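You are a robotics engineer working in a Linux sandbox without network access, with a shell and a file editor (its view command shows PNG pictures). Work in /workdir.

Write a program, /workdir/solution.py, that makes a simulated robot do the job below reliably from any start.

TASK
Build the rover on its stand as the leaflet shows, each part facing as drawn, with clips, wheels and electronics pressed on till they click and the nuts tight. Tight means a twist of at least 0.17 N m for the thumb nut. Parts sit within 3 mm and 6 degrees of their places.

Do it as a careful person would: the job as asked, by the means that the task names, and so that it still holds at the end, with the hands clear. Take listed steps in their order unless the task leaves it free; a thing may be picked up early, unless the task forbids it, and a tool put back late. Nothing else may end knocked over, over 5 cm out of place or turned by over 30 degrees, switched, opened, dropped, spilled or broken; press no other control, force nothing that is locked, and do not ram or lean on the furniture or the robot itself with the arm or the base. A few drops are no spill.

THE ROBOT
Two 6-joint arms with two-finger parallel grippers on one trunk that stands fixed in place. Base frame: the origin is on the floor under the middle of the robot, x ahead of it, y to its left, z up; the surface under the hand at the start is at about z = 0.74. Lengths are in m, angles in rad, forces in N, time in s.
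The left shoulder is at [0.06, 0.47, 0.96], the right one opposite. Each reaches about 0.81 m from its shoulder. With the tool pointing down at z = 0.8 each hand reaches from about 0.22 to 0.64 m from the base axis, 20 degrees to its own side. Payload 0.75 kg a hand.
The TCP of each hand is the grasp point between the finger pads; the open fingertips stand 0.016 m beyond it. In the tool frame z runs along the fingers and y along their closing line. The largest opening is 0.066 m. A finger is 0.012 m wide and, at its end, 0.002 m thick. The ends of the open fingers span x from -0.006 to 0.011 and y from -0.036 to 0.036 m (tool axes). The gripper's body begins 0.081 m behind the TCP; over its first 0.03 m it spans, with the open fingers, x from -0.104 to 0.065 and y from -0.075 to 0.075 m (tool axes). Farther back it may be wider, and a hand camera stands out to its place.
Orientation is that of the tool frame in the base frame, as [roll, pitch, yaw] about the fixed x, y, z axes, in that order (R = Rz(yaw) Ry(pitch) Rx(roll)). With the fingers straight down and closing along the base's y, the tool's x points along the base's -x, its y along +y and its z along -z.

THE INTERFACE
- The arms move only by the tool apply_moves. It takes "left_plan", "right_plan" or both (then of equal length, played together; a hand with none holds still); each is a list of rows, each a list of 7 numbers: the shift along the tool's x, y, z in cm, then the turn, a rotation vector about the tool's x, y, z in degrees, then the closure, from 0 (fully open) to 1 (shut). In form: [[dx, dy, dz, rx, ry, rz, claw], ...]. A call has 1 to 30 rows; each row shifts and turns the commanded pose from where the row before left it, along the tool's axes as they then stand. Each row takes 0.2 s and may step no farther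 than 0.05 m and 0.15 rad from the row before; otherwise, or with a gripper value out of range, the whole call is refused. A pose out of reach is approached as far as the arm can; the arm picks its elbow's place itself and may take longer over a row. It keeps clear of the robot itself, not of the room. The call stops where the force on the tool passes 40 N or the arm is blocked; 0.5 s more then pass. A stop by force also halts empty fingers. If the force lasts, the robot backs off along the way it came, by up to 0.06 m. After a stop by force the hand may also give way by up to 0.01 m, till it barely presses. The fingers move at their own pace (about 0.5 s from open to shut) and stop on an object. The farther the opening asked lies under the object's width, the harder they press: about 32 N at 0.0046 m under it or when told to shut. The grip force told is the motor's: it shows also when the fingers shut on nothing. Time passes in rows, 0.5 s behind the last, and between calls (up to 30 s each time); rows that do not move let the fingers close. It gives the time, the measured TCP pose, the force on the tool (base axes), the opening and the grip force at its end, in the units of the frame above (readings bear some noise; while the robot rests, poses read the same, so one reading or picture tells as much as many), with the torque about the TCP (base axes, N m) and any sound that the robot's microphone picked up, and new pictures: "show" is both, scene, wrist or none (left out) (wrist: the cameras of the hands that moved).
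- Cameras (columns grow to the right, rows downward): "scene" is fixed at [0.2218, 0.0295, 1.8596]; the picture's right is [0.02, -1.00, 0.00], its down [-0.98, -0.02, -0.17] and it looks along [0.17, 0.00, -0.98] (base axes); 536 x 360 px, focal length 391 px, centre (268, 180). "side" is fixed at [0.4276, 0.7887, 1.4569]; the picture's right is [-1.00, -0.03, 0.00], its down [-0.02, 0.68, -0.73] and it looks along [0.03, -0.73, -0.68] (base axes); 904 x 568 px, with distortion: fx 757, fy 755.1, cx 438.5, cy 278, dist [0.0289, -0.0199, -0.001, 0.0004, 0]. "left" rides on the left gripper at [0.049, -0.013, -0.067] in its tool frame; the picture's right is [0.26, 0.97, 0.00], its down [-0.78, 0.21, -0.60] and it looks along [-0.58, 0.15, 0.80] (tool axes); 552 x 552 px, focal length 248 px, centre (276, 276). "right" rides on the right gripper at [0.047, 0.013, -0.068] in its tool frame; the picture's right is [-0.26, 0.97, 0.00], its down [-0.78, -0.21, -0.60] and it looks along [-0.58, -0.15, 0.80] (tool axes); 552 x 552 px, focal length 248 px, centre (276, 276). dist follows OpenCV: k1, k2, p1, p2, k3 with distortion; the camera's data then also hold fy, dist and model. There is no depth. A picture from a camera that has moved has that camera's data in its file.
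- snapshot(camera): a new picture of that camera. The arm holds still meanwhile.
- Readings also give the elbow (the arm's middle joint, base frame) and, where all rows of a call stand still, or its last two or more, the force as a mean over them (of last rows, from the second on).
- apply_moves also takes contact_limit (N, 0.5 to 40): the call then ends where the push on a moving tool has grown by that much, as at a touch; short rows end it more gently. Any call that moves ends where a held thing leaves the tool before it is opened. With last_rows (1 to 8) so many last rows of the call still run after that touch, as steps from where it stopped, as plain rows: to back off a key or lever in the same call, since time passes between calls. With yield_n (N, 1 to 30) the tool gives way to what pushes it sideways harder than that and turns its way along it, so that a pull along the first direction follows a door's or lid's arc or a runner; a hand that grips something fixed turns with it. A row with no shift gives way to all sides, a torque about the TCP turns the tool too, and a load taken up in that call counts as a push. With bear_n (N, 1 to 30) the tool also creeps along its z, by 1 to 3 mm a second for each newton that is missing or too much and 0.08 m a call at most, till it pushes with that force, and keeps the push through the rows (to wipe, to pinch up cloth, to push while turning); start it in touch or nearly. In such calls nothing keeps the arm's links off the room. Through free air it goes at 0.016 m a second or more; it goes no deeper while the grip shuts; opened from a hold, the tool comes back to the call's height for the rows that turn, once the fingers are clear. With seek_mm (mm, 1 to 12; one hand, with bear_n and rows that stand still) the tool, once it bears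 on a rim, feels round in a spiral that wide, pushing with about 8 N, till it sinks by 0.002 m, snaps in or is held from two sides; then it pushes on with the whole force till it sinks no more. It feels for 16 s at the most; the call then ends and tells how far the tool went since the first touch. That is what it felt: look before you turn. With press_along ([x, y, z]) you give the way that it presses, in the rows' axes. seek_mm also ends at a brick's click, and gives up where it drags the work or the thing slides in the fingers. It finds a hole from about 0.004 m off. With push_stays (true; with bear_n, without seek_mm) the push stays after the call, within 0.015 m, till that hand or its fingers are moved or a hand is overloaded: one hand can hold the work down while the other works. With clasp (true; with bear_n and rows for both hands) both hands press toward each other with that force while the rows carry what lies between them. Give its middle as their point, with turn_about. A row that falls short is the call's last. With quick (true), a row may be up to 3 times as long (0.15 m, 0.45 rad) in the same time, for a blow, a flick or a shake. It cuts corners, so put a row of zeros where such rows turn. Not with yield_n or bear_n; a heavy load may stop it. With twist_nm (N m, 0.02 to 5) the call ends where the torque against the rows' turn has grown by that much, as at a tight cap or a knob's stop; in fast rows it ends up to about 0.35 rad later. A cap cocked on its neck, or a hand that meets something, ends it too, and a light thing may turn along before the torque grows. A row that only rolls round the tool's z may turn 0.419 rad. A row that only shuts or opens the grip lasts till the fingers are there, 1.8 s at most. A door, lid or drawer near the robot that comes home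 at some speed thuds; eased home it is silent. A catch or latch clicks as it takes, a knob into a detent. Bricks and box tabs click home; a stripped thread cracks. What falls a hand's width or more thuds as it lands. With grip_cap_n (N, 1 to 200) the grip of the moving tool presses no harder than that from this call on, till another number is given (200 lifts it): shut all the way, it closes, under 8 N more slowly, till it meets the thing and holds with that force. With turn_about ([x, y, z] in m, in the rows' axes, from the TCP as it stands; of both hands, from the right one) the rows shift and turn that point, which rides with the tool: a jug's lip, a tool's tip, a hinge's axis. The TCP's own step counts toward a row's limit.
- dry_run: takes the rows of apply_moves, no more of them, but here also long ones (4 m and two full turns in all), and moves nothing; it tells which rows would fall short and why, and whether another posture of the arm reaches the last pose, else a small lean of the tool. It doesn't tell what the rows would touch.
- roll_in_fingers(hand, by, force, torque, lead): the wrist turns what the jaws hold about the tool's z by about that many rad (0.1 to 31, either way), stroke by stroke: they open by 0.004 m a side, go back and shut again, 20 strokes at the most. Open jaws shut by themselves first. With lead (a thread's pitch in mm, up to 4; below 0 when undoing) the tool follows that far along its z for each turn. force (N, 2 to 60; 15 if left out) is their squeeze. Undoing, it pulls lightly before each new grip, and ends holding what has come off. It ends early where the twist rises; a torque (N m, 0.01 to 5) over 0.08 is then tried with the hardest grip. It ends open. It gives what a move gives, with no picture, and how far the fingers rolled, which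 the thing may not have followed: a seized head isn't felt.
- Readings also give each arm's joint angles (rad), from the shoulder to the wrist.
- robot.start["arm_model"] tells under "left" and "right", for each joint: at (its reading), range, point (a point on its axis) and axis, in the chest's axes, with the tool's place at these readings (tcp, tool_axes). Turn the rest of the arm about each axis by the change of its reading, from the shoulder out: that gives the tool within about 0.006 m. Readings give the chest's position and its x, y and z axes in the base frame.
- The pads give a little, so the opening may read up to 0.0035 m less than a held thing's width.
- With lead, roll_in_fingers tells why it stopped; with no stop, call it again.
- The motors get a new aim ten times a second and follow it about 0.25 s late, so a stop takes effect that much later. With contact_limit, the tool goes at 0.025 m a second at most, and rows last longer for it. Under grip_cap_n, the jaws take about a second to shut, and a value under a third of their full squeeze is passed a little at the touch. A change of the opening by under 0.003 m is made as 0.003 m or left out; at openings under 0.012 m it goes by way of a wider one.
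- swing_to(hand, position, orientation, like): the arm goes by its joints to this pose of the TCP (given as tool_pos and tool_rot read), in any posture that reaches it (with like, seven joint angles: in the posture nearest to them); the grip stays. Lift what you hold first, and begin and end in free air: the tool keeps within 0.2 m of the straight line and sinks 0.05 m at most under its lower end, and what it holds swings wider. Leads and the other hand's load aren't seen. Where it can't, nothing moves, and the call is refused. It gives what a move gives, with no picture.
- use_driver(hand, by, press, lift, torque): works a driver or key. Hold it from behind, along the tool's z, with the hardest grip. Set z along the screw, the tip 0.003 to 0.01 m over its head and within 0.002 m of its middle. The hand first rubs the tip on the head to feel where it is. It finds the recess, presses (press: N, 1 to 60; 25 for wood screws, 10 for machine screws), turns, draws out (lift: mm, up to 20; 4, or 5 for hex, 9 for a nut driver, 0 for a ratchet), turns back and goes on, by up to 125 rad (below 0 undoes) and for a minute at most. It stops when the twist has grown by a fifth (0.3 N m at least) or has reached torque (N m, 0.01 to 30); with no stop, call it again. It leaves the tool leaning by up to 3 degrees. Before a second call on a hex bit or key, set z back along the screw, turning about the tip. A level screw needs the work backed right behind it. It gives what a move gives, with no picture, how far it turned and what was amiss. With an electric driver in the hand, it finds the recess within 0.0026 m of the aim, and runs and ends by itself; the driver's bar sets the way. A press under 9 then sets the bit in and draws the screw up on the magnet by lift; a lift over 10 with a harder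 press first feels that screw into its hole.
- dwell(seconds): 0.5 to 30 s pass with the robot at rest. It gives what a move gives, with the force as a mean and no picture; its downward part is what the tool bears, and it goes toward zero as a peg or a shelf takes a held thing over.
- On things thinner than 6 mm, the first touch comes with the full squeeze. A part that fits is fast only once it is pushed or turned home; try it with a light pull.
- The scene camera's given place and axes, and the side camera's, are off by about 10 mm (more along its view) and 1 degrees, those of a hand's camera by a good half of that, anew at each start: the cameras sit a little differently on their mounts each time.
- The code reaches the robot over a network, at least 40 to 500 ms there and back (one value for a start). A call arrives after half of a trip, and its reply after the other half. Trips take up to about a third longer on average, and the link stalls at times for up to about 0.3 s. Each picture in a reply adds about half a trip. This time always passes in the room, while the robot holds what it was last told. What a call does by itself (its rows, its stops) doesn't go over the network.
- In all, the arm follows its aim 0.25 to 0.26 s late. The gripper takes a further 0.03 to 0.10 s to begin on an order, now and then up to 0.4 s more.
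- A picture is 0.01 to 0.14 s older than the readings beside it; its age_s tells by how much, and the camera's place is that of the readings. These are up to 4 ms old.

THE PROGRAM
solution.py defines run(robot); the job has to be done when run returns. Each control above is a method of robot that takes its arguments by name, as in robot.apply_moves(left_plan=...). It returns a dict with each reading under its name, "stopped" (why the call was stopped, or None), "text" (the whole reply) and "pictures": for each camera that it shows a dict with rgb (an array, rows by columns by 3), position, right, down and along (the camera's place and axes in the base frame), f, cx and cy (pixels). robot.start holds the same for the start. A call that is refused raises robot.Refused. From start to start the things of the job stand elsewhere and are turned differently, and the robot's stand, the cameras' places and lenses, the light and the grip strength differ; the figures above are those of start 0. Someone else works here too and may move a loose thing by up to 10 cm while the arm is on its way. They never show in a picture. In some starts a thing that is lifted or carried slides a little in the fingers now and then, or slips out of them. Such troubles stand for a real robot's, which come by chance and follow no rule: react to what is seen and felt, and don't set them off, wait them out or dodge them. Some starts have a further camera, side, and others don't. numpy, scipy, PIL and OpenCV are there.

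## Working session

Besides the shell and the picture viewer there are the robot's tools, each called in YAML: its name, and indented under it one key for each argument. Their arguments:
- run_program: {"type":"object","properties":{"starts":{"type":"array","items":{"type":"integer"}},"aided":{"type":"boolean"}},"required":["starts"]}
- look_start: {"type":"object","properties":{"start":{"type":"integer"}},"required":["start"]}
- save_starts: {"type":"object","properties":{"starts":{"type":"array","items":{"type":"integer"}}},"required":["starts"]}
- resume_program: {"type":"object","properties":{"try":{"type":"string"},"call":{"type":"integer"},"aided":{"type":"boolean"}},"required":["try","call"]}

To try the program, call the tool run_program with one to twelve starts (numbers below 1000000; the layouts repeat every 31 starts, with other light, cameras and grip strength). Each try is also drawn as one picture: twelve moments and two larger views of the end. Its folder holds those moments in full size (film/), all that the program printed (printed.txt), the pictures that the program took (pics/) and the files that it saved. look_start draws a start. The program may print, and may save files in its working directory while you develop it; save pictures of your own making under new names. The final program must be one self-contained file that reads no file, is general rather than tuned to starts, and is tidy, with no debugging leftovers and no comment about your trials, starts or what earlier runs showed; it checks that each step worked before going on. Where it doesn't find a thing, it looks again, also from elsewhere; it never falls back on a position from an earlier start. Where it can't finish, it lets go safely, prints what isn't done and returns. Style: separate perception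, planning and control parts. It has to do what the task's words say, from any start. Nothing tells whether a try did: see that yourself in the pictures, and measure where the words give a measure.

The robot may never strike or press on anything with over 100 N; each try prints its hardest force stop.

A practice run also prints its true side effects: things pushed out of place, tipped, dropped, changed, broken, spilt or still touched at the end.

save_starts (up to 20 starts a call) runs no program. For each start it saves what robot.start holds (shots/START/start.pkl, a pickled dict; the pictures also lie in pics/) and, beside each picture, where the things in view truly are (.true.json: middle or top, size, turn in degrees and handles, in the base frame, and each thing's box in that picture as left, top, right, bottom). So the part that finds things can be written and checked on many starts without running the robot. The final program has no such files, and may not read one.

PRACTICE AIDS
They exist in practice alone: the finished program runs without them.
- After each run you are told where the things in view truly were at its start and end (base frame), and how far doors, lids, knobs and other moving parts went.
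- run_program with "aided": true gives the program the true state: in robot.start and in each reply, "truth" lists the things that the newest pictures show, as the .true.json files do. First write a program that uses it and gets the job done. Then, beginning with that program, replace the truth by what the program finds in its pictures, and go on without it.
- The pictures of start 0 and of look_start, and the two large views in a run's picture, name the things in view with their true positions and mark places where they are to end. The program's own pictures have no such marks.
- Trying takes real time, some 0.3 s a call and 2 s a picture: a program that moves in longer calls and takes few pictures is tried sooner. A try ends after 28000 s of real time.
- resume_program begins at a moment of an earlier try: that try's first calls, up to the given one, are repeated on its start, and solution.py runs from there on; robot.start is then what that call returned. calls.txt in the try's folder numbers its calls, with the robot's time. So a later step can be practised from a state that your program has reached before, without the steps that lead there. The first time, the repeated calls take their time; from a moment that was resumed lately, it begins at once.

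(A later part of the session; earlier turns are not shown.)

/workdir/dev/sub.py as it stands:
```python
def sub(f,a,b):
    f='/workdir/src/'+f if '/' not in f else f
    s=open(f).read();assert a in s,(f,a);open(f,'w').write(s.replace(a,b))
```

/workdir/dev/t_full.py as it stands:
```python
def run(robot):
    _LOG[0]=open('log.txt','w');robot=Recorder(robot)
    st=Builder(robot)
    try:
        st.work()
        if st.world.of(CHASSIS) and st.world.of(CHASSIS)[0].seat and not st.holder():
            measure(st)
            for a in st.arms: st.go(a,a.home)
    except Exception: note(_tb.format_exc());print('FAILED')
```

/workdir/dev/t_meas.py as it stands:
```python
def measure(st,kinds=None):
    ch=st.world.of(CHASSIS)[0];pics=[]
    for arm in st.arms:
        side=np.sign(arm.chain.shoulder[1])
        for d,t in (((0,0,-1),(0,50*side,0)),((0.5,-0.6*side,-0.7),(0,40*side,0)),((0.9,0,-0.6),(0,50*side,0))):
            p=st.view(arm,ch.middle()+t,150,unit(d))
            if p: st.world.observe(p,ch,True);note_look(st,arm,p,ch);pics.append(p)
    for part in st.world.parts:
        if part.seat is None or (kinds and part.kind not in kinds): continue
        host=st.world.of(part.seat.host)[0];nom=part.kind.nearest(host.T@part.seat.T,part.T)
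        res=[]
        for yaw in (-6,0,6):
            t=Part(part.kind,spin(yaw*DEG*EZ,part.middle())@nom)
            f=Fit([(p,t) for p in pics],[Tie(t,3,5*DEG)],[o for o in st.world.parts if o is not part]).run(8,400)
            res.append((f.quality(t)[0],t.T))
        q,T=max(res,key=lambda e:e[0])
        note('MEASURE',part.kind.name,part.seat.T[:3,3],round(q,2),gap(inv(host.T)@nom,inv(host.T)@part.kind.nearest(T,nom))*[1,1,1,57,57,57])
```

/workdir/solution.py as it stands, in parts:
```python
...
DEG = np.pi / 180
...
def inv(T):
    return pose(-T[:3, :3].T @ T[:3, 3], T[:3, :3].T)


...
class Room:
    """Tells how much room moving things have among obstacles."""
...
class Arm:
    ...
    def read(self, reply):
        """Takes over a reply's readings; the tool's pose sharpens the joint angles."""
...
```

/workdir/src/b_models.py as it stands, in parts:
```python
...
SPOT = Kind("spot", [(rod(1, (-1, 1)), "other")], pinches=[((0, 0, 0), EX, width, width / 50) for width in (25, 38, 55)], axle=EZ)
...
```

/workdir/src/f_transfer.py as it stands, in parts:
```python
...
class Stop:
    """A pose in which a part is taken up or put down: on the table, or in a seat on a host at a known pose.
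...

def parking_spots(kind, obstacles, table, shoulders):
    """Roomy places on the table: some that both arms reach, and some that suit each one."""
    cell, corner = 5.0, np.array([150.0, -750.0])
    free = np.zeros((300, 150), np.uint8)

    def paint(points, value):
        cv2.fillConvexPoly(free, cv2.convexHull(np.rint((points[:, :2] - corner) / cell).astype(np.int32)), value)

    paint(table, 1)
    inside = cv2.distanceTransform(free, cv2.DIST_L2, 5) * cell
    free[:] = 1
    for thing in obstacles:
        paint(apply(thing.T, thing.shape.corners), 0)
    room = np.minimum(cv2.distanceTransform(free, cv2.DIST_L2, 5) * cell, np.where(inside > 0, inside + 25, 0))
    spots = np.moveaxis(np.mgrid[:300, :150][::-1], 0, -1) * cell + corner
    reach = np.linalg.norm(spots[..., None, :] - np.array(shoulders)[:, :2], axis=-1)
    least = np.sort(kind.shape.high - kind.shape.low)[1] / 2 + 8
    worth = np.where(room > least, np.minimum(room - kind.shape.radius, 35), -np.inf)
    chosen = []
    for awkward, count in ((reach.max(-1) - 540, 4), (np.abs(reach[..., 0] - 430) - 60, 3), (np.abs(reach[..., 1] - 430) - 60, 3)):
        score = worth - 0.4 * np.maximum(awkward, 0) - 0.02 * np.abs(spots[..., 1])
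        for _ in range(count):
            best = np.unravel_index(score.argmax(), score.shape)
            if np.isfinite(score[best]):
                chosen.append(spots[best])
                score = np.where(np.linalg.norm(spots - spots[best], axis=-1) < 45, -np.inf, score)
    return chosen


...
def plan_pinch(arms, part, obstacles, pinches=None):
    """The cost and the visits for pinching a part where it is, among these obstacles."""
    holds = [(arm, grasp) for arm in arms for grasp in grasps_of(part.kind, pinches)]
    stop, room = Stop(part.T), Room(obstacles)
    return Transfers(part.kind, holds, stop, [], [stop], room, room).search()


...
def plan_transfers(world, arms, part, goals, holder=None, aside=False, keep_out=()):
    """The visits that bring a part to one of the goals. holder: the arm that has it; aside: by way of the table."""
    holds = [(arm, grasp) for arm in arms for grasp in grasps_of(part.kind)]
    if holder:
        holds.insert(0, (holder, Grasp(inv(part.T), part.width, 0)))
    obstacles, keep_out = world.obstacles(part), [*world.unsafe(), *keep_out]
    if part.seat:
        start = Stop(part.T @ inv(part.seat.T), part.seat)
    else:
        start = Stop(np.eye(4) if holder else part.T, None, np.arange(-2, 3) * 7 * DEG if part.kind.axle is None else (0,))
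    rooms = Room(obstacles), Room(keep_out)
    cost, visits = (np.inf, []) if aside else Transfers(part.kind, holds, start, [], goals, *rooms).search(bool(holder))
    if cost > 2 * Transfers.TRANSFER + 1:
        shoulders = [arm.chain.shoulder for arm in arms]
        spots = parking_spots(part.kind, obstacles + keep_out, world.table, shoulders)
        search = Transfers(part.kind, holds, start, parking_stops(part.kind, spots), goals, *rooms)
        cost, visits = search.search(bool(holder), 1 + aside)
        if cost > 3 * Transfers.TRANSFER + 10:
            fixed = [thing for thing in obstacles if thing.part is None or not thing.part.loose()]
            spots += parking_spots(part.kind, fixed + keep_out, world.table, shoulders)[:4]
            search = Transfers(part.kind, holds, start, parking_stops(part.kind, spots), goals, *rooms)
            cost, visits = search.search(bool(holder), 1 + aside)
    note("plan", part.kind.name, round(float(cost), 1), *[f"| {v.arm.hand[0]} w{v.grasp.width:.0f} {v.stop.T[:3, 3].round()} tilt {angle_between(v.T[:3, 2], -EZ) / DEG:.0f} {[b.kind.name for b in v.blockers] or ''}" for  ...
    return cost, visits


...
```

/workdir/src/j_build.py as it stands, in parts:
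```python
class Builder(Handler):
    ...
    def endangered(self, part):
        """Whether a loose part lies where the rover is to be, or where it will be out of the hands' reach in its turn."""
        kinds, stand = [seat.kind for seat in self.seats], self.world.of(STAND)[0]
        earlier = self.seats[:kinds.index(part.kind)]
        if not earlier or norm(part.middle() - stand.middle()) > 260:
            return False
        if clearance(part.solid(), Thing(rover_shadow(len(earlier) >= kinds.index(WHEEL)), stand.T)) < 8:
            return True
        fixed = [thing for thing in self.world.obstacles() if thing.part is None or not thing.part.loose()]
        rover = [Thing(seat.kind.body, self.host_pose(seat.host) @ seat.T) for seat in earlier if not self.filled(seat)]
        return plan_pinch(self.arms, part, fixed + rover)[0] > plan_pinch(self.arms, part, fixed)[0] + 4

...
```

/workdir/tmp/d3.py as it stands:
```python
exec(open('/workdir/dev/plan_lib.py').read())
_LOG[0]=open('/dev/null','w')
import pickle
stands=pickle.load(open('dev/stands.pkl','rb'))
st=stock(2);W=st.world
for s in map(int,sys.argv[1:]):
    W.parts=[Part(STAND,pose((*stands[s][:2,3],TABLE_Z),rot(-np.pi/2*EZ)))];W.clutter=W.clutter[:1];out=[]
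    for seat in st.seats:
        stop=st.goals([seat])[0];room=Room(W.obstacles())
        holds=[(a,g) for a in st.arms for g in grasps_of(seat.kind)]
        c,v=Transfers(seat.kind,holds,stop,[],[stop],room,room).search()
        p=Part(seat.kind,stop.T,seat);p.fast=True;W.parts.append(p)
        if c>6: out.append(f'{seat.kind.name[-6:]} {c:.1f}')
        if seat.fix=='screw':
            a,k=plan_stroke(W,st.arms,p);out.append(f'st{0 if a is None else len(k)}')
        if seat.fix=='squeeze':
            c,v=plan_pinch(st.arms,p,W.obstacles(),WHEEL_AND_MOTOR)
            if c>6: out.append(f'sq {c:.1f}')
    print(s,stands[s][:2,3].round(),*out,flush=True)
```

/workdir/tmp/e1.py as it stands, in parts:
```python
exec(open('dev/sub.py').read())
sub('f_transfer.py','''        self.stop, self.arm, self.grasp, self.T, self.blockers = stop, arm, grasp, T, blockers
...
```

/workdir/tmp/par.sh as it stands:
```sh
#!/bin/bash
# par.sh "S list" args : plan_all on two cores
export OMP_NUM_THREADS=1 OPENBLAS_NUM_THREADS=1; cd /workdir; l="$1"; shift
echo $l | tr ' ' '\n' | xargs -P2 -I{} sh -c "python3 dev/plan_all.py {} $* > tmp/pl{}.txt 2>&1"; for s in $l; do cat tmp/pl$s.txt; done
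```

```bash
cd /workdir; cat > tmp/ed.py <<'E'
exec(open('dev/sub.py').read())
sub('src/j_build.py', "fixed + rover)[0] > plan_pinch", "fixed + rover)[0] >= plan_pinch")
sub('src/f_transfer.py', '''def parking_spots(''', '''def stop_of(part):
    """The stop at which a part is now."""
    if part.seat:
        return Stop(part.T @ inv(part.seat.T), part.seat)
    return Stop(part.T, None, np.arange(-2, 3) * 7 * DEG if part.kind.axle is None else (0,))


def parking_spots(''')
sub('src/f_transfer.py', "    stop, room = Stop(part.T), Room(obstacles)\n", "    stop, room = stop_of(part), Room(obstacles)\n")
sub('src/f_transfer.py', '''    if part.seat:
        start = Stop(part.T @ inv(part.seat.T), part.seat)
    else:
        start = Stop(np.eye(4) if holder else part.T, None, np.arange(-2, 3) * 7 * DEG if part.kind.axle is None else (0,))
    rooms = Room(obstacles), Room(keep_out)
''', '''    start, rooms = Stop(np.eye(4)) if holder else stop_of(part), (Room(obstacles), Room(keep_out))
''')
E
python3 tmp/ed.py; timeout 570 tmp/par.sh "7 0 1 17 26 5"
./build.sh dev/t_meas.py dev/t_full.py; python3 -m pyflakes solution.py | head
```

```text
===== 7 stand [479.  -1.] missing []
  trouble there was no way to put the clip aside
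  33 transfers 15s: (clip lw27t5), (FETCH clip rw38t45 True), (sensor rw45t30), (spacer lw12t30), (mb nut lw24t40), (clip rw27t0), (sq lw55t15 4.2), (sq rw55t15 4.2), (st r14), (st l9), (st r26), (st l26), (sensor rw42t41)
===== 0 stand [528. 102.] missing ['thumb nut']
  35 transfers 21s: (attery lw38t10), (sensor rw45t50), (mb nut lw24t35), (spacer lw12t25), (clip lw27t0), (clip lw27t0), (sq lw55t10 4.1), (wheel rw26t0), (sq lw55t40 5.8), (r deck rw10t26), (st l6), (mb nut rw24t5), (st l9), (st l26), (sensor rw42t14), (sensor lw42t36)
===== 1 stand [532. -98.] missing []
  37 transfers 21s: (motor rw19t10), (beacon rw21t8), (sensor rw45t40), (spacer rw12t30), (motor rw19t20), (hassis lw58t20), (attery lw38t0), (clip rw27t0), (clip lw27t0), (sq rw55t40 6.0), (wheel lw26t5), (sq rw55t10 4.2), (st r13), (st r5), (st r26), (st r26), (sensor rw42t41)
===== 17 stand [520. -97.] missing ['spacer']
  35 transfers 21s: (r deck rw44t0), (mb nut rw24t10), (spacer rw12t10), (attery rw38t15), (hassis lw58t0), (clip lw27t0), (sq rw55t30 5.8), (wheel lw26t0), (sq rw55t5 4.1), (st r13), (st r6), (st r26), (st r26), (sensor rw42t0), (sensor rw45t40), (sensor rw42t41)
===== 26 stand [ 474. -101.] missing []
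  34 transfers 31s: (attery rw38t5), (clip rw27t0), (spacer lw12t55), (hassis lw58t0), (clip lw27t0), (sq rw55t20 4.3), (sq rw55t5 4.1), (st r20), (st r10), (st r26), (st r26), (sensor rw21t5), (sensor lw42t30), (sensor lw42t41)
===== 5 stand [476.   3.] missing []
  31 transfers 12s: (clip lw27t0), (mb nut rw24t10), (sq lw55t15 4.3), (sq rw55t15 4.2), (st r14), (st l9), (st r26), (st l26), (beacon lw21t5), (sensor rw42t30), (sensor rw42t41)
python3.13: No module named pyflakes
```

run_program:
  starts: [31,32,33,38,44,48,55,56,58,59,60,61]

```text
start 31: the program ran to its end; ended at 1428 s after 486 calls; force stops 0; side effects: none; picture: runs/040_start31/film.png
truly, at the start (base frame, m): rover chassis middle [0.583, 0.314, 0.784], turned -96.0 degrees; upper deck middle [0.668, -0.33, 0.765], turned 2.0 degrees; rover battery middle [0.585, 0.181, 0.75], turned -88.0 degrees; rover motor middle [0.372, 0.11, 0.751], turned 47.0 degrees; rover motor middle [0.399, 0.015, 0.751], turned -163.0 degrees; tall spacer middle [0.636, 0.149, 0.761], turned 151.0 degrees; tall spacer middle [0.539, 0.22, 0.761], turned -65.0 degrees; tall spacer middle [0.405, 0.345, 0.761], turned -101.0 degrees; tall spacer middle [0.38, 0.205, 0.761], turned -132.0 degrees; rover wheel middle [0.33, 0.387, 0.776], turned -177.0 degrees; motor clip middle [0.32, 0.008, 0.748], turned 66.0 degrees; rover wheel middle [0.399, -0.272, 0.776], turned -12.0 degrees; motor clip middle [0.49, 0.209, 0.748], turned 84.0 degrees; thumb nut middle [0.653, 0.106, 0.746], turned 108.0 degrees; thumb nut middle [0.563, -0.291, 0.746], turned 57.0 degrees; thumb nut middle [0.485, -0.33, 0.746], turned -10.0 degrees
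truly, at the end (base frame, m): rover chassis middle [0.472, 0.151, 0.799], turned -163.0 degrees; upper deck middle [0.668, -0.33, 0.765], turned 2.0 degrees; rover battery middle [0.465, 0.185, 0.779], turned -163.0 degrees; rover motor middle [0.526, 0.14, 0.801], turned 127.0 degrees; rover motor middle [0.435, 0.112, 0.791], turned -53.0 degrees; tall spacer middle [0.418, 0.257, 0.761], turned -10.0 degrees; tall spacer middle [0.528, 0.234, 0.746], turned -144.0 degrees; tall spacer middle [0.405, 0.345, 0.761], turned -101.0 degrees; tall spacer middle [0.38, 0.205, 0.761], turned -132.0 degrees; rover wheel middle [0.625, 0.203, 0.753], turned 24.0 degrees; motor clip middle [0.515, 0.142, 0.807], turned 17.0 degrees; rover wheel middle [0.568, 0.192, 0.766], turned -91.0 degrees; motor clip middle [0.442, 0.119, 0.798], turned 19.0 degrees; thumb nut middle [0.438, 0.39, 0.746], turned 38.0 degrees; thumb nut middle [0.563, -0.291, 0.746], turned 57.0 degrees; thumb nut middle [0.485, -0.33, 0.746], turned -10.0 degrees
Trouble: the wheel is not in its seat
Trouble: there was no way to put the wheel aside
Trouble: there was no way to put the wheel aside
Trouble: there was no way to put the wheel aside
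Trouble: there was no way to put the wheel aside
Trouble: the wheel is not in its seat
Trouble: no wheel could be brought to its seat
Trouble: no wheel could be brought to its seat
Trouble: no wheel could be brought to its seat
Not done: wheel, wheel, spacer, spacer, spacer, spacer, upper deck, thumb nut, thumb nut, thumb nut, thumb nut, board, beacon, sensor

start 32: the program ran to its end; ended at 3862 s after 1773 calls; force stops 0; side effects: none; picture: runs/040_start32/film.png
truly, at the start (base frame, m): rover chassis middle [0.559, 0.073, 0.784], turned -98.0 degrees; upper deck middle [0.684, -0.526, 0.756], turned 142.0 degrees; rover battery middle [0.605, 0.354, 0.75], turned 94.0 degrees; rover motor middle [0.404, 0.017, 0.751], turned 8.0 degrees; rover motor middle [0.433, -0.149, 0.751], turned 179.0 degrees; tall spacer middle [0.63, -0.116, 0.761], turned -67.0 degrees; tall spacer middle [0.364, 0.31, 0.761], turned 31.0 degrees; tall spacer middle [0.373, 0.094, 0.761], turned -39.0 degrees; tall spacer middle [0.312, 0.235, 0.761], turned 103.0 degrees; rover wheel middle [0.423, 0.248, 0.776], turned 148.0 degrees; motor clip middle [0.457, -0.217, 0.748], turned 123.0 degrees; rover wheel middle [0.363, -0.46, 0.776], turned -7.0 degrees; motor clip middle [0.388, 0.184, 0.748], turned -173.0 degrees; thumb nut middle [0.439, -0.509, 0.746], turned -92.0 degrees; thumb nut middle [0.41, -0.269, 0.746], turned 166.0 degrees; thumb nut middle [0.537, -0.557, 0.746], turned -92.0 degrees
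truly, at the end (base frame, m): rover chassis middle [0.525, -0.1, 0.804], turned -91.0 degrees; upper deck middle [0.525, -0.1, 0.842], turned -91.0 degrees; rover battery middle [0.488, -0.099, 0.794], turned 89.0 degrees; rover motor middle [0.552, -0.052, 0.795], turned 89.0 degrees; tall spacer middle [0.597, -0.144, 0.805], turned -5.0 degrees; tall spacer middle [0.454, -0.061, 0.805], turned -152.0 degrees; tall spacer middle [0.599, -0.057, 0.805], turned -37.0 degrees; tall spacer middle [0.453, -0.136, 0.805], turned -109.0 degrees; rover wheel middle [0.574, -0.168, 0.795], turned -76.0 degrees; motor clip middle [0.548, -0.061, 0.802], turned 89.0 degrees; rover wheel middle [0.575, -0.032, 0.794], turned -3.0 degrees; thumb nut middle [0.453, -0.137, 0.836], turned -87.0 degrees; thumb nut middle [0.599, -0.058, 0.836], turned 1.0 degrees; thumb nut middle [0.598, -0.144, 0.836], turned 125.0 degrees; thumb nut middle [0.454, -0.061, 0.836], turned -116.0 degrees; control board middle [0.57, -0.1, 0.841], turned -91.0 degrees
Trouble: the spacer has shifted in the fingers
Trouble: the spacer has shifted in the fingers
Trouble: the beacon does not go home in its seat
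The rover is built.

start 33: the program ran to its end; ended at 1377 s after 524 calls; force stops 0; side effects: none; picture: runs/040_start33/film.png
truly, at the start (base frame, m): rover chassis middle [0.554, 0.132, 0.784], turned -95.0 degrees; upper deck middle [0.569, -0.22, 0.767], turned -70.0 degrees; rover battery middle [0.39, 0.126, 0.75], turned 81.0 degrees; rover motor middle [0.389, 0.022, 0.751], turned 50.0 degrees; rover motor middle [0.395, -0.213, 0.751], turned 156.0 degrees; tall spacer middle [0.315, 0.201, 0.761], turned 96.0 degrees; tall spacer middle [0.544, 0.219, 0.761], turned 2.0 degrees; tall spacer middle [0.42, -0.045, 0.761], turned 111.0 degrees; tall spacer middle [0.348, 0.249, 0.761], turned 154.0 degrees; rover wheel middle [0.413, 0.256, 0.776], turned 166.0 degrees; motor clip middle [0.514, 0.029, 0.748], turned 176.0 degrees; rover wheel middle [0.408, -0.377, 0.776], turned -28.0 degrees; motor clip middle [0.415, -0.131, 0.748], turned 67.0 degrees; thumb nut middle [0.405, -0.45, 0.746], turned 128.0 degrees; thumb nut middle [0.558, -0.125, 0.746], turned -133.0 degrees; thumb nut middle [0.709, -0.429, 0.746], turned -125.0 degrees
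truly, at the end (base frame, m): rover chassis middle [0.525, -0.05, 0.804], turned -90.0 degrees; upper deck middle [0.628, -0.396, 0.756], turned -60.0 degrees; rover battery middle [0.488, -0.05, 0.794], turned 90.0 degrees; rover motor middle [0.552, -0.003, 0.795], turned 90.0 degrees; rover motor middle [0.551, -0.098, 0.795], turned 150.0 degrees; tall spacer middle [0.315, 0.201, 0.761], turned 96.0 degrees; tall spacer middle [0.544, 0.219, 0.761], turned 2.0 degrees; tall spacer middle [0.42, -0.045, 0.761], turned 111.0 degrees; tall spacer middle [0.348, 0.249, 0.761], turned 154.0 degrees; rover wheel middle [0.575, 0.019, 0.794], turned 176.0 degrees; motor clip middle [0.547, -0.011, 0.802], turned 89.0 degrees; rover wheel middle [0.408, -0.377, 0.776], turned -28.0 degrees; motor clip middle [0.547, -0.089, 0.802], turned 89.0 degrees; thumb nut middle [0.405, -0.45, 0.746], turned 128.0 degrees; thumb nut middle [0.465, -0.236, 0.746], turned 15.0 degrees; thumb nut middle [0.709, -0.429, 0.746], turned -125.0 degrees
Trouble: the wheel does not go home in its seat
Trouble: no hand can press the wheel on
Trouble: no hand can press the wheel on
Trouble: no hand can press the wheel on
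Trouble: no hand can press the wheel on
Trouble: no hand can press the wheel on
Trouble: no hand can press the wheel on
Trouble: no hand can press the wheel on
Trouble: no hand can press the wheel on
Not done: wheel, wheel, spacer, spacer, spacer, spacer, upper deck, thumb nut, thumb nut, thumb nut, thumb nut, board, beacon, sensor

start 38: the program ran to its end; ended at 3395 s after 1271 calls; force stops 0; side effects: none; picture: runs/040_start38/film.png
truly, at the start (base frame, m): rover chassis middle [0.484, 0.18, 0.784], turned -96.0 degrees; upper deck middle [0.591, -0.398, 0.756], turned -177.0 degrees; rover battery middle [0.318, 0.233, 0.75], turned 49.0 degrees; rover motor middle [0.303, 0.107, 0.751], turned 14.0 degrees; rover motor middle [0.296, 0.017, 0.751], turned -169.0 degrees; tall spacer middle [0.602, 0.074, 0.761], turned -145.0 degrees; tall spacer middle [0.365, 0.17, 0.761], turned 146.0 degrees; tall spacer middle [0.646, 0.321, 0.761], turned 48.0 degrees; tall spacer middle [0.37, 0.295, 0.761], turned -29.0 degrees; rover wheel middle [0.304, 0.347, 0.776], turned 169.0 degrees; motor clip middle [0.613, -0.03, 0.748], turned 74.0 degrees; rover wheel middle [0.34, -0.378, 0.776], turned 28.0 degrees; motor clip middle [0.391, 0.069, 0.748], turned 94.0 degrees; thumb nut middle [0.61, 0.033, 0.746], turned 27.0 degrees; thumb nut middle [0.579, -0.117, 0.746], turned 136.0 degrees; thumb nut middle [0.603, -0.227, 0.746], turned 148.0 degrees
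truly, at the end (base frame, m): rover chassis middle [0.475, 0.0, 0.804], turned -91.0 degrees; upper deck middle [0.475, 0.001, 0.842], turned -91.0 degrees; rover battery middle [0.438, 0.001, 0.794], turned -91.0 degrees; rover motor middle [0.501, 0.048, 0.795], turned 90.0 degrees; rover motor middle [0.501, -0.047, 0.795], turned 89.0 degrees; tall spacer middle [0.403, -0.037, 0.805], turned 174.0 degrees; tall spacer middle [0.548, -0.044, 0.805], turned -9.0 degrees; tall spacer middle [0.549, 0.043, 0.805], turned 18.0 degrees; tall spacer middle [0.404, 0.04, 0.805], turned 142.0 degrees; rover wheel middle [0.525, 0.068, 0.795], turned 175.0 degrees; motor clip middle [0.497, -0.038, 0.802], turned 89.0 degrees; rover wheel middle [0.524, -0.068, 0.795], turned 3.0 degrees; motor clip middle [0.498, 0.039, 0.802], turned 89.0 degrees; thumb nut middle [0.549, 0.042, 0.836], turned -95.0 degrees; thumb nut middle [0.404, 0.039, 0.836], turned 105.0 degrees; thumb nut middle [0.548, -0.044, 0.836], turned 150.0 degrees
Trouble: there was no way to put the clip aside
The rover is built.

start 44: the program ran to its end; ended at 2911 s after 1132 calls; force stops 0; side effects: none; picture: runs/040_start44/film.png
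truly, at the start (base frame, m): rover chassis middle [0.432, 0.17, 0.784], turned -88.0 degrees; upper deck middle [0.616, -0.402, 0.756], turned -55.0 degrees; rover battery middle [0.553, 0.328, 0.75], turned -126.0 degrees; rover motor middle [0.301, -0.067, 0.751], turned 47.0 degrees; rover motor middle [0.324, -0.14, 0.751], turned 155.0 degrees; tall spacer middle [0.509, 0.251, 0.761], turned -163.0 degrees; tall spacer middle [0.287, 0.149, 0.761], turned -105.0 degrees; tall spacer middle [0.355, 0.086, 0.761], turned -132.0 degrees; tall spacer middle [0.225, 0.068, 0.761], turned -114.0 degrees; rover wheel middle [0.25, 0.223, 0.776], turned -168.0 degrees; motor clip middle [0.344, -0.198, 0.748], turned -58.0 degrees; rover wheel middle [0.309, -0.395, 0.776], turned -10.0 degrees; motor clip middle [0.332, 0.042, 0.748], turned 70.0 degrees; thumb nut middle [0.32, -0.305, 0.746], turned -6.0 degrees; thumb nut middle [0.462, -0.162, 0.746], turned -37.0 degrees; thumb nut middle [0.29, -0.497, 0.746], turned 169.0 degrees
truly, at the end (base frame, m): rover chassis middle [0.424, -0.05, 0.804], turned -90.0 degrees; upper deck middle [0.424, -0.05, 0.842], turned -90.0 degrees; rover battery middle [0.387, -0.049, 0.794], turned -90.0 degrees; rover motor middle [0.451, -0.002, 0.795], turned 90.0 degrees; rover motor middle [0.451, -0.097, 0.795], turned 89.0 degrees; tall spacer middle [0.498, -0.006, 0.805], turned 13.0 degrees; tall spacer middle [0.352, -0.011, 0.805], turned 115.0 degrees; tall spacer middle [0.353, -0.088, 0.805], turned 24.0 degrees; tall spacer middle [0.498, -0.093, 0.805], turned 118.0 degrees; rover wheel middle [0.474, 0.018, 0.795], turned 176.0 degrees; motor clip middle [0.447, -0.088, 0.802], turned 90.0 degrees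; rover wheel middle [0.474, -0.117, 0.795], turned 4.0 degrees; motor clip middle [0.447, -0.011, 0.802], turned 90.0 degrees; thumb nut middle [0.353, -0.012, 0.836], turned -76.0 degrees; thumb nut middle [0.353, -0.088, 0.836], turned -55.0 degrees; thumb nut middle [0.498, -0.092, 0.836], turned 106.0 degrees
Trouble: the clip is not where it was
Trouble: the board is not properly between the fingers
Trouble: no board could be brought to its seat
Trouble: no board could be brought to its seat
Trouble: no board could be brought to its seat
Trouble: no board could be brought to its seat
Trouble: no board could be brought to its seat
Trouble: no board could be brought to its seat
Trouble: no board could be brought to its seat
Trouble: no board could be brought to its seat
Not done: board, beacon, sensor

start 48: the program ran to its end; ended at 3465 s after 1532 calls; force stops 0; side effects: none; picture: runs/040_start48/film.png
truly, at the start (base frame, m): rover chassis middle [0.498, 0.128, 0.784], turned -92.0 degrees; upper deck middle [0.579, -0.226, 0.768], turned 18.0 degrees; rover battery middle [0.344, 0.064, 0.75], turned 2.0 degrees; rover motor middle [0.351, -0.111, 0.751], turned 1.0 degrees; rover motor middle [0.448, -0.209, 0.751], turned 124.0 degrees; tall spacer middle [0.618, 0.377, 0.761], turned -171.0 degrees; tall spacer middle [0.459, -0.034, 0.761], turned -20.0 degrees; tall spacer middle [0.466, 0.03, 0.761], turned -92.0 degrees; tall spacer middle [0.657, 0.154, 0.769], turned 55.0 degrees; rover wheel middle [0.471, 0.312, 0.776], turned -157.0 degrees; motor clip middle [0.361, 0.186, 0.748], turned 133.0 degrees; rover wheel middle [0.374, -0.444, 0.776], turned 18.0 degrees; motor clip middle [0.392, -0.373, 0.748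], turned 87.0 degrees; thumb nut middle [0.48, -0.579, 0.746], turned -167.0 degrees; thumb nut middle [0.76, -0.487, 0.746], turned -48.0 degrees; thumb nut middle [0.469, -0.322, 0.746], turned -134.0 degrees
truly, at the end (base frame, m): rover chassis middle [0.525, -0.1, 0.804], turned -91.0 degrees; upper deck middle [0.525, -0.1, 0.842], turned -90.0 degrees; rover battery middle [0.488, -0.099, 0.794], turned -91.0 degrees; rover motor middle [0.552, -0.052, 0.795], turned 89.0 degrees; rover motor middle [0.55, -0.148, 0.795], turned 89.0 degrees; tall spacer middle [0.454, -0.061, 0.805], turned -152.0 degrees; tall spacer middle [0.599, -0.057, 0.805], turned -12.0 degrees; tall spacer middle [0.453, -0.137, 0.805], turned 131.0 degrees; rover wheel middle [0.574, -0.168, 0.795], turned -170.0 degrees; motor clip middle [0.548, -0.061, 0.802], turned 89.0 degrees; rover wheel middle [0.576, -0.032, 0.794], turned -3.0 degrees; motor clip middle [0.547, -0.139, 0.802], turned 89.0 degrees; thumb nut middle [0.598, -0.144, 0.836], turned 16.0 degrees; thumb nut middle [0.454, -0.061, 0.836], turned 50.0 degrees; thumb nut middle [0.599, -0.058, 0.836], turned 60.0 degrees; thumb nut middle [0.453, -0.137, 0.836], turned 16.0 degrees
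Trouble: the spacer sits askew
The rover is built.

start 55: the program ran to its end; ended at 3829 s after 1566 calls; force stops 0; side effects: none; picture: runs/040_start55/film.png
truly, at the start (base frame, m): rover chassis middle [0.517, 0.25, 0.784], turned -94.0 degrees; upper deck middle [0.566, -0.063, 0.768], turned -101.0 degrees; rover battery middle [0.489, 0.595, 0.75], turned 26.0 degrees; rover motor middle [0.342, 0.154, 0.751], turned 9.0 degrees; rover motor middle [0.366, 0.007, 0.751], turned -164.0 degrees; tall spacer middle [0.579, 0.357, 0.761], turned 119.0 degrees; tall spacer middle [0.318, 0.312, 0.761], turned -142.0 degrees; tall spacer middle [0.664, 0.303, 0.761], turned -118.0 degrees; tall spacer middle [0.662, 0.145, 0.761], turned 41.0 degrees; rover wheel middle [0.406, 0.367, 0.776], turned 178.0 degrees; motor clip middle [0.422, -0.156, 0.748], turned 114.0 degrees; rover wheel middle [0.341, -0.231, 0.776], turned -16.0 degrees; motor clip middle [0.316, 0.245, 0.748], turned -101.0 degrees; thumb nut middle [0.419, 0.082, 0.746], turned 145.0 degrees; thumb nut middle [0.479, -0.366, 0.746], turned 144.0 degrees; thumb nut middle [0.561, -0.266, 0.746], turned -160.0 degrees
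truly, at the end (base frame, m): rover chassis middle [0.525, 0.1, 0.804], turned -91.0 degrees; upper deck middle [0.524, 0.101, 0.842], turned -91.0 degrees; rover battery middle [0.487, 0.101, 0.794], turned 89.0 degrees; rover motor middle [0.551, 0.148, 0.795], turned 89.0 degrees; rover motor middle [0.55, 0.052, 0.795], turned 89.0 degrees; tall spacer middle [0.599, 0.142, 0.805], turned -173.0 degrees; tall spacer middle [0.453, 0.063, 0.805], turned -3.0 degrees; tall spacer middle [0.598, 0.056, 0.805], turned -125.0 degrees; tall spacer middle [0.454, 0.14, 0.805], turned -28.0 degrees; rover wheel middle [0.575, 0.168, 0.795], turned 175.0 degrees; motor clip middle [0.547, 0.061, 0.802], turned 90.0 degrees; rover wheel middle [0.573, 0.032, 0.794], turned 143.0 degrees; motor clip middle [0.548, 0.139, 0.802], turned 89.0 degrees; thumb nut middle [0.597, 0.056, 0.836], turned 9.0 degrees; thumb nut middle [0.454, 0.14, 0.836], turned -45.0 degrees; thumb nut middle [0.599, 0.142, 0.836], turned -153.0 degrees
Trouble: the spacer sits askew
Trouble: no spacer could be brought to its seat
Trouble: the thumb nut is not where it was
The rover is built.

start 56: the program ran to its end; ended at 2947 s after 1148 calls; force stops 0; side effects: none; picture: runs/040_start56/film.png
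truly, at the start (base frame, m): rover chassis middle [0.435, 0.302, 0.784], turned -112.0 degrees; upper deck middle [0.411, -0.104, 0.768], turned -94.0 degrees; rover battery middle [0.283, 0.291, 0.75], turned -134.0 degrees; rover motor middle [0.241, 0.209, 0.751], turned 22.0 degrees; rover motor middle [0.329, 0.056, 0.751], turned -179.0 degrees; tall spacer middle [0.345, 0.473, 0.761], turned 130.0 degrees; tall spacer middle [0.576, 0.16, 0.761], turned -2.0 degrees; tall spacer middle [0.575, 0.35, 0.761], turned -86.0 degrees; tall spacer middle [0.31, 0.396, 0.761], turned -34.0 degrees; rover wheel middle [0.281, 0.461, 0.776], turned 144.0 degrees; motor clip middle [0.347, 0.176, 0.748], turned -101.0 degrees; rover wheel middle [0.311, -0.276, 0.776], turned 1.0 degrees; motor clip middle [0.252, -0.213, 0.748], turned -63.0 degrees; thumb nut middle [0.471, -0.249, 0.746], turned -6.0 degrees; thumb nut middle [0.537, -0.01, 0.746], turned -118.0 degrees; thumb nut middle [0.58, -0.3, 0.746], turned -102.0 degrees
truly, at the end (base frame, m): rover chassis middle [0.425, 0.1, 0.804], turned -91.0 degrees; upper deck middle [0.426, 0.1, 0.842], turned -91.0 degrees; rover battery middle [0.387, 0.101, 0.794], turned 89.0 degrees; rover motor middle [0.451, 0.147, 0.795], turned 90.0 degrees; rover motor middle [0.45, 0.052, 0.795], turned 89.0 degrees; tall spacer middle [0.499, 0.142, 0.805], turned -81.0 degrees; tall spacer middle [0.498, 0.057, 0.805], turned -81.0 degrees; tall spacer middle [0.353, 0.063, 0.805], turned 26.0 degrees; tall spacer middle [0.353, 0.139, 0.805], turned -66.0 degrees; rover wheel middle [0.474, 0.167, 0.795], turned 178.0 degrees; motor clip middle [0.447, 0.061, 0.802], turned 89.0 degrees; rover wheel middle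 [0.473, 0.032, 0.795], turned 1.0 degrees; motor clip middle [0.448, 0.138, 0.802], turned 90.0 degrees; thumb nut middle [0.499, 0.142, 0.836], turned 53.0 degrees; thumb nut middle [0.354, 0.139, 0.836], turned -138.0 degrees; thumb nut middle [0.353, 0.063, 0.836], turned -76.0 degrees
Trouble: the motor is not where it was
Trouble: the arm was stopped
The rover is built.

start 58: the program ran to its end; ended at 2827 s after 1119 calls; force stops 0; side effects: none; picture: runs/040_start58/film.png
truly, at the start (base frame, m): rover chassis middle [0.467, 0.322, 0.784], turned -84.0 degrees; upper deck middle [0.571, -0.305, 0.756], turned -92.0 degrees; rover battery middle [0.329, 0.36, 0.75], turned 84.0 degrees; rover motor middle [0.263, 0.186, 0.751], turned 20.0 degrees; rover motor middle [0.315, -0.102, 0.751], turned 137.0 degrees; tall spacer middle [0.35, 0.268, 0.761], turned -7.0 degrees; tall spacer middle [0.28, 0.41, 0.761], turned -86.0 degrees; tall spacer middle [0.558, 0.547, 0.761], turned 125.0 degrees; tall spacer middle [0.53, 0.162, 0.761], turned 48.0 degrees; rover wheel middle [0.329, 0.489, 0.776], turned 167.0 degrees; motor clip middle [0.254, 0.367, 0.748], turned -92.0 degrees; rover wheel middle [0.309, -0.245, 0.776], turned -17.0 degrees; motor clip middle [0.446, 0.222, 0.748], turned 170.0 degrees; thumb nut middle [0.516, -0.021, 0.746], turned 93.0 degrees; thumb nut middle [0.538, -0.086, 0.746], turned 156.0 degrees; thumb nut middle [0.556, 0.022, 0.746], turned 99.0 degrees
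truly, at the end (base frame, m): rover chassis middle [0.425, 0.099, 0.804], turned -90.0 degrees; upper deck middle [0.425, 0.099, 0.842], turned -90.0 degrees; rover battery middle [0.388, 0.1, 0.794], turned 90.0 degrees; rover motor middle [0.45, 0.147, 0.795], turned 91.0 degrees; rover motor middle [0.451, 0.052, 0.795], turned 90.0 degrees; tall spacer middle [0.354, 0.061, 0.805], turned -32.0 degrees; tall spacer middle [0.353, 0.137, 0.805], turned -114.0 degrees; tall spacer middle [0.499, 0.143, 0.805], turned -119.0 degrees; tall spacer middle [0.499, 0.057, 0.805], turned 113.0 degrees; rover wheel middle [0.473, 0.168, 0.794], turned 176.0 degrees; motor clip middle [0.448, 0.061, 0.802], turned 90.0 degrees; rover wheel middle [0.474, 0.032, 0.795], turned 2.0 degrees; motor clip middle [0.447, 0.139, 0.802], turned 91.0 degrees; thumb nut middle [0.354, 0.061, 0.836], turned 52.0 degrees; thumb nut middle [0.498, 0.143, 0.836], turned -25.0 degrees; thumb nut middle [0.353, 0.137, 0.836], turned 81.0 degrees
The rover is built.

start 59: the program ran to its end; ended at 3483 s after 1443 calls; force stops 0; side effects: none; picture: runs/040_start59/film.png
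truly, at the start (base frame, m): rover chassis middle [0.51, 0.2, 0.784], turned -87.0 degrees; upper deck middle [0.706, -0.313, 0.765], turned -67.0 degrees; rover battery middle [0.361, 0.171, 0.75], turned 152.0 degrees; rover motor middle [0.326, 0.104, 0.751], turned 21.0 degrees; rover motor middle [0.337, -0.108, 0.751], turned 145.0 degrees; tall spacer middle [0.598, 0.055, 0.761], turned 28.0 degrees; tall spacer middle [0.368, 0.228, 0.761], turned -118.0 degrees; tall spacer middle [0.603, 0.121, 0.761], turned 105.0 degrees; tall spacer middle [0.488, 0.071, 0.761], turned 64.0 degrees; rover wheel middle [0.347, 0.385, 0.776], turned 169.0 degrees; motor clip middle [0.311, 0.295, 0.748], turned -170.0 degrees; rover wheel middle [0.362, -0.381, 0.776], turned -32.0 degrees; motor clip middle [0.356, 0.021, 0.748], turned 165.0 degrees; thumb nut middle [0.404, 0.082, 0.746], turned 107.0 degrees; thumb nut middle [0.271, -0.344, 0.746], turned 139.0 degrees; thumb nut middle [0.565, -0.294, 0.746], turned -3.0 degrees
truly, at the end (base frame, m): rover chassis middle [0.474, 0.0, 0.804], turned -90.0 degrees; upper deck middle [0.475, 0.0, 0.842], turned -90.0 degrees; rover battery middle [0.437, 0.0, 0.794], turned -90.0 degrees; rover motor middle [0.5, 0.048, 0.795], turned 91.0 degrees; rover motor middle [0.501, -0.048, 0.795], turned 89.0 degrees; tall spacer middle [0.403, -0.038, 0.805], turned 117.0 degrees; tall spacer middle [0.548, 0.043, 0.805], turned 85.0 degrees; tall spacer middle [0.403, 0.039, 0.805], turned 84.0 degrees; tall spacer middle [0.548, -0.043, 0.805], turned 166.0 degrees; rover wheel middle [0.523, 0.068, 0.795], turned 176.0 degrees; motor clip middle [0.497, 0.039, 0.802], turned 91.0 degrees; rover wheel middle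 [0.524, -0.068, 0.794], turned 4.0 degrees; motor clip middle [0.497, -0.039, 0.802], turned 88.0 degrees; thumb nut middle [0.548, 0.043, 0.836], turned 94.0 degrees; thumb nut middle [0.548, -0.043, 0.836], turned -38.0 degrees; thumb nut middle [0.403, -0.038, 0.836], turned -147.0 degrees
Trouble: the spacer has shifted in the fingers
Trouble: the sensor is not properly between the fingers
Trouble: the sensor is not properly between the fingers
Trouble: the sensor is not properly between the fingers
Trouble: the sensor is not properly between the fingers
Trouble: the sensor is not properly between the fingers
Trouble: the sensor is not properly between the fingers
Trouble: the sensor is not properly between the fingers
Trouble: the sensor is not properly between the fingers
Trouble: the sensor is not properly between the fingers
Not done: sensor

start 60: the program ran to its end; ended at 3348 s after 1362 calls; force stops 0; side effects: none; picture: runs/040_start60/film.png
truly, at the start (base frame, m): rover chassis middle [0.489, 0.162, 0.784], turned -67.0 degrees; upper deck middle [0.569, -0.401, 0.756], turned -125.0 degrees; rover battery middle [0.339, 0.199, 0.75], turned 5.0 degrees; rover motor middle [0.377, 0.016, 0.751], turned 41.0 degrees; rover motor middle [0.325, -0.096, 0.751], turned 149.0 degrees; tall spacer middle [0.307, 0.435, 0.761], turned 124.0 degrees; tall spacer middle [0.389, 0.399, 0.761], turned -7.0 degrees; tall spacer middle [0.458, 0.429, 0.761], turned -144.0 degrees; tall spacer middle [0.589, 0.3, 0.761], turned 136.0 degrees; rover wheel middle [0.319, 0.278, 0.776], turned -157.0 degrees; motor clip middle [0.318, 0.135, 0.748], turned 161.0 degrees; rover wheel middle [0.329, -0.341, 0.776], turned -26.0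 degrees; motor clip middle [0.593, -0.024, 0.748], turned 91.0 degrees; thumb nut middle [0.567, -0.106, 0.746], turned -164.0 degrees; thumb nut middle [0.345, -0.168, 0.746], turned 4.0 degrees; thumb nut middle [0.431, -0.497, 0.746], turned 132.0 degrees
truly, at the end (base frame, m): rover chassis middle [0.475, -0.001, 0.804], turned -90.0 degrees; upper deck middle [0.475, 0.0, 0.842], turned -90.0 degrees; rover battery middle [0.438, -0.001, 0.794], turned 90.0 degrees; rover motor middle [0.501, 0.047, 0.795], turned 90.0 degrees; rover motor middle [0.501, -0.048, 0.795], turned 90.0 degrees; tall spacer middle [0.548, 0.042, 0.805], turned -104.0 degrees; tall spacer middle [0.403, -0.038, 0.805], turned 119.0 degrees; tall spacer middle [0.403, 0.038, 0.805], turned 15.0 degrees; tall spacer middle [0.549, -0.044, 0.805], turned 155.0 degrees; rover wheel middle [0.524, 0.067, 0.795], turned 178.0 degrees; motor clip middle [0.498, 0.038, 0.802], turned 91.0 degrees; rover wheel middle [0.525, -0.068, 0.795], turned 4.0 degrees; thumb nut middle [0.548, 0.042, 0.836], turned 47.0 degrees; thumb nut middle [0.403, 0.037, 0.836], turned -157.0 degrees; thumb nut middle [0.549, -0.044, 0.836], turned -16.0 degrees; thumb nut middle [0.404, -0.039, 0.836], turned 31.0 degrees
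Trouble: the clip is not properly between the fingers
The rover is built.

start 61: the program ran to its end; ended at 3631 s after 1233 calls; force stops 0; side effects: none; picture: runs/040_start61/film.png
truly, at the start (base frame, m): rover chassis middle [0.499, 0.317, 0.784], turned -82.0 degrees; upper deck middle [0.577, -0.069, 0.768], turned -168.0 degrees; rover battery middle [0.434, 0.591, 0.75], turned 32.0 degrees; rover motor middle [0.387, 0.188, 0.751], turned 2.0 degrees; rover motor middle [0.288, 0.037, 0.751], turned 163.0 degrees; tall spacer middle [0.299, 0.343, 0.761], turned 76.0 degrees; tall spacer middle [0.351, 0.397, 0.761], turned 95.0 degrees; tall spacer middle [0.666, 0.385, 0.761], turned 6.0 degrees; tall spacer middle [0.551, 0.196, 0.761], turned -153.0 degrees; rover wheel middle [0.301, 0.474, 0.776], turned -176.0 degrees; motor clip middle [0.619, 0.062, 0.748], turned -175.0 degrees; rover wheel middle [0.326, -0.227, 0.776], turned -31.0 degrees; motor clip middle [0.362, 0.071, 0.748], turned -4.0 degrees; thumb nut middle [0.656, -0.274, 0.746], turned 100.0 degrees; thumb nut middle [0.354, -0.296, 0.746], turned 41.0 degrees; thumb nut middle [0.469, -0.11, 0.746], turned -82.0 degrees
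truly, at the end (base frame, m): rover chassis middle [0.475, 0.1, 0.804], turned -91.0 degrees; upper deck middle [0.311, 0.612, 0.756], turned -109.0 degrees; rover battery middle [0.438, 0.1, 0.794], turned -91.0 degrees; rover motor middle [0.502, 0.147, 0.795], turned 115.0 degrees; rover motor middle [0.501, 0.052, 0.795], turned 104.0 degrees; tall spacer middle [0.299, 0.343, 0.761], turned 76.0 degrees; tall spacer middle [0.351, 0.397, 0.761], turned 95.0 degrees; tall spacer middle [0.666, 0.385, 0.761], turned 6.0 degrees; tall spacer middle [0.323, 0.234, 0.761], turned -9.0 degrees; rover wheel middle [0.301, 0.474, 0.776], turned -176.0 degrees; motor clip middle [0.437, 0.418, 0.761], turned 39.0 degrees; rover wheel middle [0.326, -0.227, 0.776], turned -31.0 degrees; motor clip middle [0.498, 0.139, 0.802], turned 91.0 degrees; thumb nut middle [0.656, -0.274, 0.746], turned 100.0 degrees; thumb nut middle [0.354, -0.296, 0.746], turned 41.0 degrees; thumb nut middle [0.469, -0.11, 0.746], turned -82.0 degrees
Trouble: the stand is not where it seemed to be
Trouble: the arm was stopped
Trouble: the upper deck is not where it was
Trouble: the clip is not where it was
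Trouble: the clip is not where it was
Trouble: no clip could be brought to its seat
Trouble: no clip could be brought to its seat
Trouble: no clip could be brought to its seat
Trouble: no clip could be brought to its seat
Trouble: no clip could be brought to its seat
Trouble: no clip could be brought to its seat
Trouble: no clip could be brought to its seat
Trouble: no clip could be brought to its seat
Trouble: no clip could be brought to its seat
Not done: clip, wheel, wheel, spacer, spacer, spacer, spacer, upper deck, thumb nut, thumb nut, thumb nut, thumb nut, board, beacon, sensor
```

```bash
cd /workdir; cat tmp/lg.sh tmp/lk.py; for s in 32 38 48 55 56 58 60; do echo == $s; grep MEASURE runs/040_start$s/log.txt | python3 -c "
import sys,re
w=[]
for l in sys.stdin:
    v=[float(x) for x in re.findall(r'-?\d+\.?\d*(?:e-?\d+)?',l.split('[')[-1])];n=l.split('MEASURE ')[1].split(' [')[0];q=l.split('] ')[2].split()[0]
    d=sum(x*x for x in v[:3])**.5;a=sum(x*x for x in v[3:])**.5
    if d>1.5 or a>3.5: w.append(f'{n} q{q} {d:.1f}mm {a:.1f}deg')
print(w)"; done; grep -n "TROUBLE\|HEARD\|STOPPED" runs/040_start31/log.txt | cut -c1-150
```

```text
#!/bin/bash
# lg.sh RUN[:S] [from] [to] : the log without perception chatter
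r=${1%%:*}; s='*'; [[ $1 == *:* ]] && s=${1##*:}
f=$(ls -d /workdir/runs/$(printf %03d $((10#$r)))_start$s|head -1)/log.txt
grep -avE "\] (observe|load|opening|examine|found|stand view|fingers|spoked)" $f | awk -v a=${2:-0} -v b=${3:-99999} '{n=substr($1,2)+0; if($1!~/^\[[0-9]/ || (n>=a&&n<=b)) print}' | sed -E 's/ [0-9]+s cpu[0-9]+\]/]/; s/  +/ /g' | cut -c1-220
# lk.py RUN CALL[,CALL..] [x0,y0,x1,y1,scale,cols] : pictures of a run with the model's edges
exec(open('/workdir/dev/lib.py').read())
ra=sys.argv[1].split(':');run=glob.glob('/workdir/runs/%03d_start%s'%(int(ra[0]),ra[1] if len(ra)>1 else '*'))[0];calls=[int(c) for c in sys.argv[2].split(',')]
x0,y0,x1,y1,sc,cols=eval(sys.argv[3]) if len(sys.argv)>3 else (0,0,552,552,1,3)
plain=len(sys.argv)>4
tape={t[0]:t for t in read_tape(run+'/tape.pkl')};ims=[]
for c in calls:
    pics=unpack(tape[c][3]).get('pictures')
    if not pics: print('no picture',c);continue
    data=list(pics.values())[0];im=cv2.resize(data['rgb'][y0:y1,x0:x1,::-1],None,fx=sc,fy=sc,interpolation=cv2.INTER_CUBIC)
    f=f'{run}/looks/{c}.pkl'
    if os.path.exists(f) and not plain:
        T,ff,cen,hand,op,mount,things,held=load_state(f);p=Picture(data);p.T=T
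        fing=Thing(finger_shape(op),T@inv(mount))
        for k,t in enumerate(things+[fing]):
            o=Outline(p,t,things+[fing])
            for q in (p.project(o.points())+.5-[x0,y0])*sc-.5:
                cv2.circle(im,tuple((q*16).astype(int)),9,(255,0,255) if t is fing else (0,255,255) if held and k==len(things)-1 else (0,255,0),-1,cv2.LINE_AA,4)
    cv2.putText(im,str(c),(5,20),0,0.7,(0,0,255),2);ims.append(im)
if os.path.exists('/workdir/tmp/a.png'): os.remove('/workdir/tmp/a.png')
while len(ims)%cols and len(ims)>cols: ims.append(0*ims[0])
cv2.imwrite('/workdir/tmp/a.png',np.vstack([np.hstack(ims[k:k+cols]) for k in range(0,len(ims),cols)]))
== 32
['motor q0.49 1.6mm 2.0deg']
== 38
['motor q0.41 1.6mm 3.8deg', 'motor q0.44 1.6mm 2.7deg', 'wheel q0.52 1.6mm 1.2deg']
== 48
['motor q0.37 2.2mm 5.3deg', 'motor q0.51 1.5mm 2.0deg', 'clip q0.54 1.6mm 4.3deg', 'spacer q0.52 2.2mm 1.5deg']
== 55
['motor q0.17 0.7mm 6.1deg', 'motor q0.44 1.7mm 1.7deg', 'clip q0.0 0.0mm 6.0deg', 'clip q0.43 0.8mm 3.7deg', 'wheel q0.59 1.7mm 1.6deg', 'spacer q0.59 1.6mm 1.5deg']
== 56
['wheel q0.7 1.9mm 1.9deg', 'thumb nut q0.79 2.0mm 0.3deg']
== 58
['motor q0.56 2.7mm 4.8deg', 'clip q0.33 1.2mm 5.3deg', 'clip q0.4 1.1mm 5.3deg', 'wheel q0.52 1.7mm 1.4deg', 'spacer q0.45 1.5mm 1.4deg']
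== 60
['motor q0.49 1.9mm 6.5deg', 'clip q0.32 3.3mm 3.1deg', 'clip q0.48 0.9mm 4.7deg']
374:[297 780s cpu119] HEARD snap
424:[335 867s cpu123] HEARD snap
484:[382 953s cpu128] HEARD snap
487:[383 954s cpu128] HEARD pop, pop
524:[391 992s cpu142] TROUBLE the wheel is not in its seat
543:[395 1023s cpu149] TROUBLE there was no way to put the wheel aside
562:[399 1046s cpu157] TROUBLE there was no way to put the wheel aside
581:[403 1070s cpu164] TROUBLE there was no way to put the wheel aside
600:[407 1094s cpu170] TROUBLE there was no way to put the wheel aside
687:[459 1239s cpu192] TROUBLE the wheel is not in its seat
779:[467 1305s cpu227] TROUBLE no wheel could be brought to its seat
823:[471 1336s cpu242] TROUBLE no wheel could be brought to its seat
867:[475 1368s cpu258] TROUBLE no wheel could be brought to its seat
```

```bash
cd /workdir; tmp/lg.sh 40:31 340 392; python3 tmp/lk.py 40:31 376,377,378,381,382,383,384 "(76,150,476,550,1,4)"
```

```text
[340] pinpoint wheel 0.8 1.4
[344] at grasp [ 0.05 -0.08 0.18]
[345] settle 0.57 [-0.34 -0.46 -0.43 -0.03 -0.22 -0.31] pinch at [ 3.31 -0.27 11.21]
[351] before [ 0.43 -13.94 1. ] [ 0.01 -0.2 0.06]
[352] probe [0. 0. 0.] 0.0 [ -1.77 -10.08 0.67] [10.07] [-12.88 9.98 1.94]
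[357] before [ -0.51 -14.11 0.64] [-0.11 -0.09 -0.11]
[358] probe [0. 0. 0.] 0.0 [-1.82 -9.87 0.31] [9.86] [-13.21 10.04 1.64]
[363] before [ -0.85 -12.72 -0.15] [-0.1 0.01 -0.04]
[364] probe [ 0.9 0. -0. ] 0.0 [ -2.18 -10.2 0.58] [10.19] [-14.87 11.57 2.53]
[369] before [ 0.06 -13.3 -0.97] [ 0.09 0.05 -0.27]
[370] probe [0.45 0. 0.78] 0.0 [-1.22 -4.3 -0.88] [4.3] [-12.2 8.42 0.33]
[371] advance [-0.81 -1.66 -0.58] [1.66] [-8.45 5.96 1.82]
[371] seated [-0.81 -1.66 -0.58]
[374] checkpoint 6
[381] at squeeze [-7.26 -9.58 -2.34] left 10
[382] HEARD snap
[382] squeezed [-0.92 3.49 -2.58] 0.0
[383] HEARD pop, pop
[384] misfit wheel 1 0.11 [-2.1 1.51 0.52 -1.21 -0. 0.67]
[386] misfit wheel 3 0.08 [ 0.05 -0.04 0.06 0.19 -0. -0.68]
[391] TROUBLE the wheel is not in its seat
[391] plan wheel inf
no picture 377
no picture 381
no picture 382
no picture 383
```

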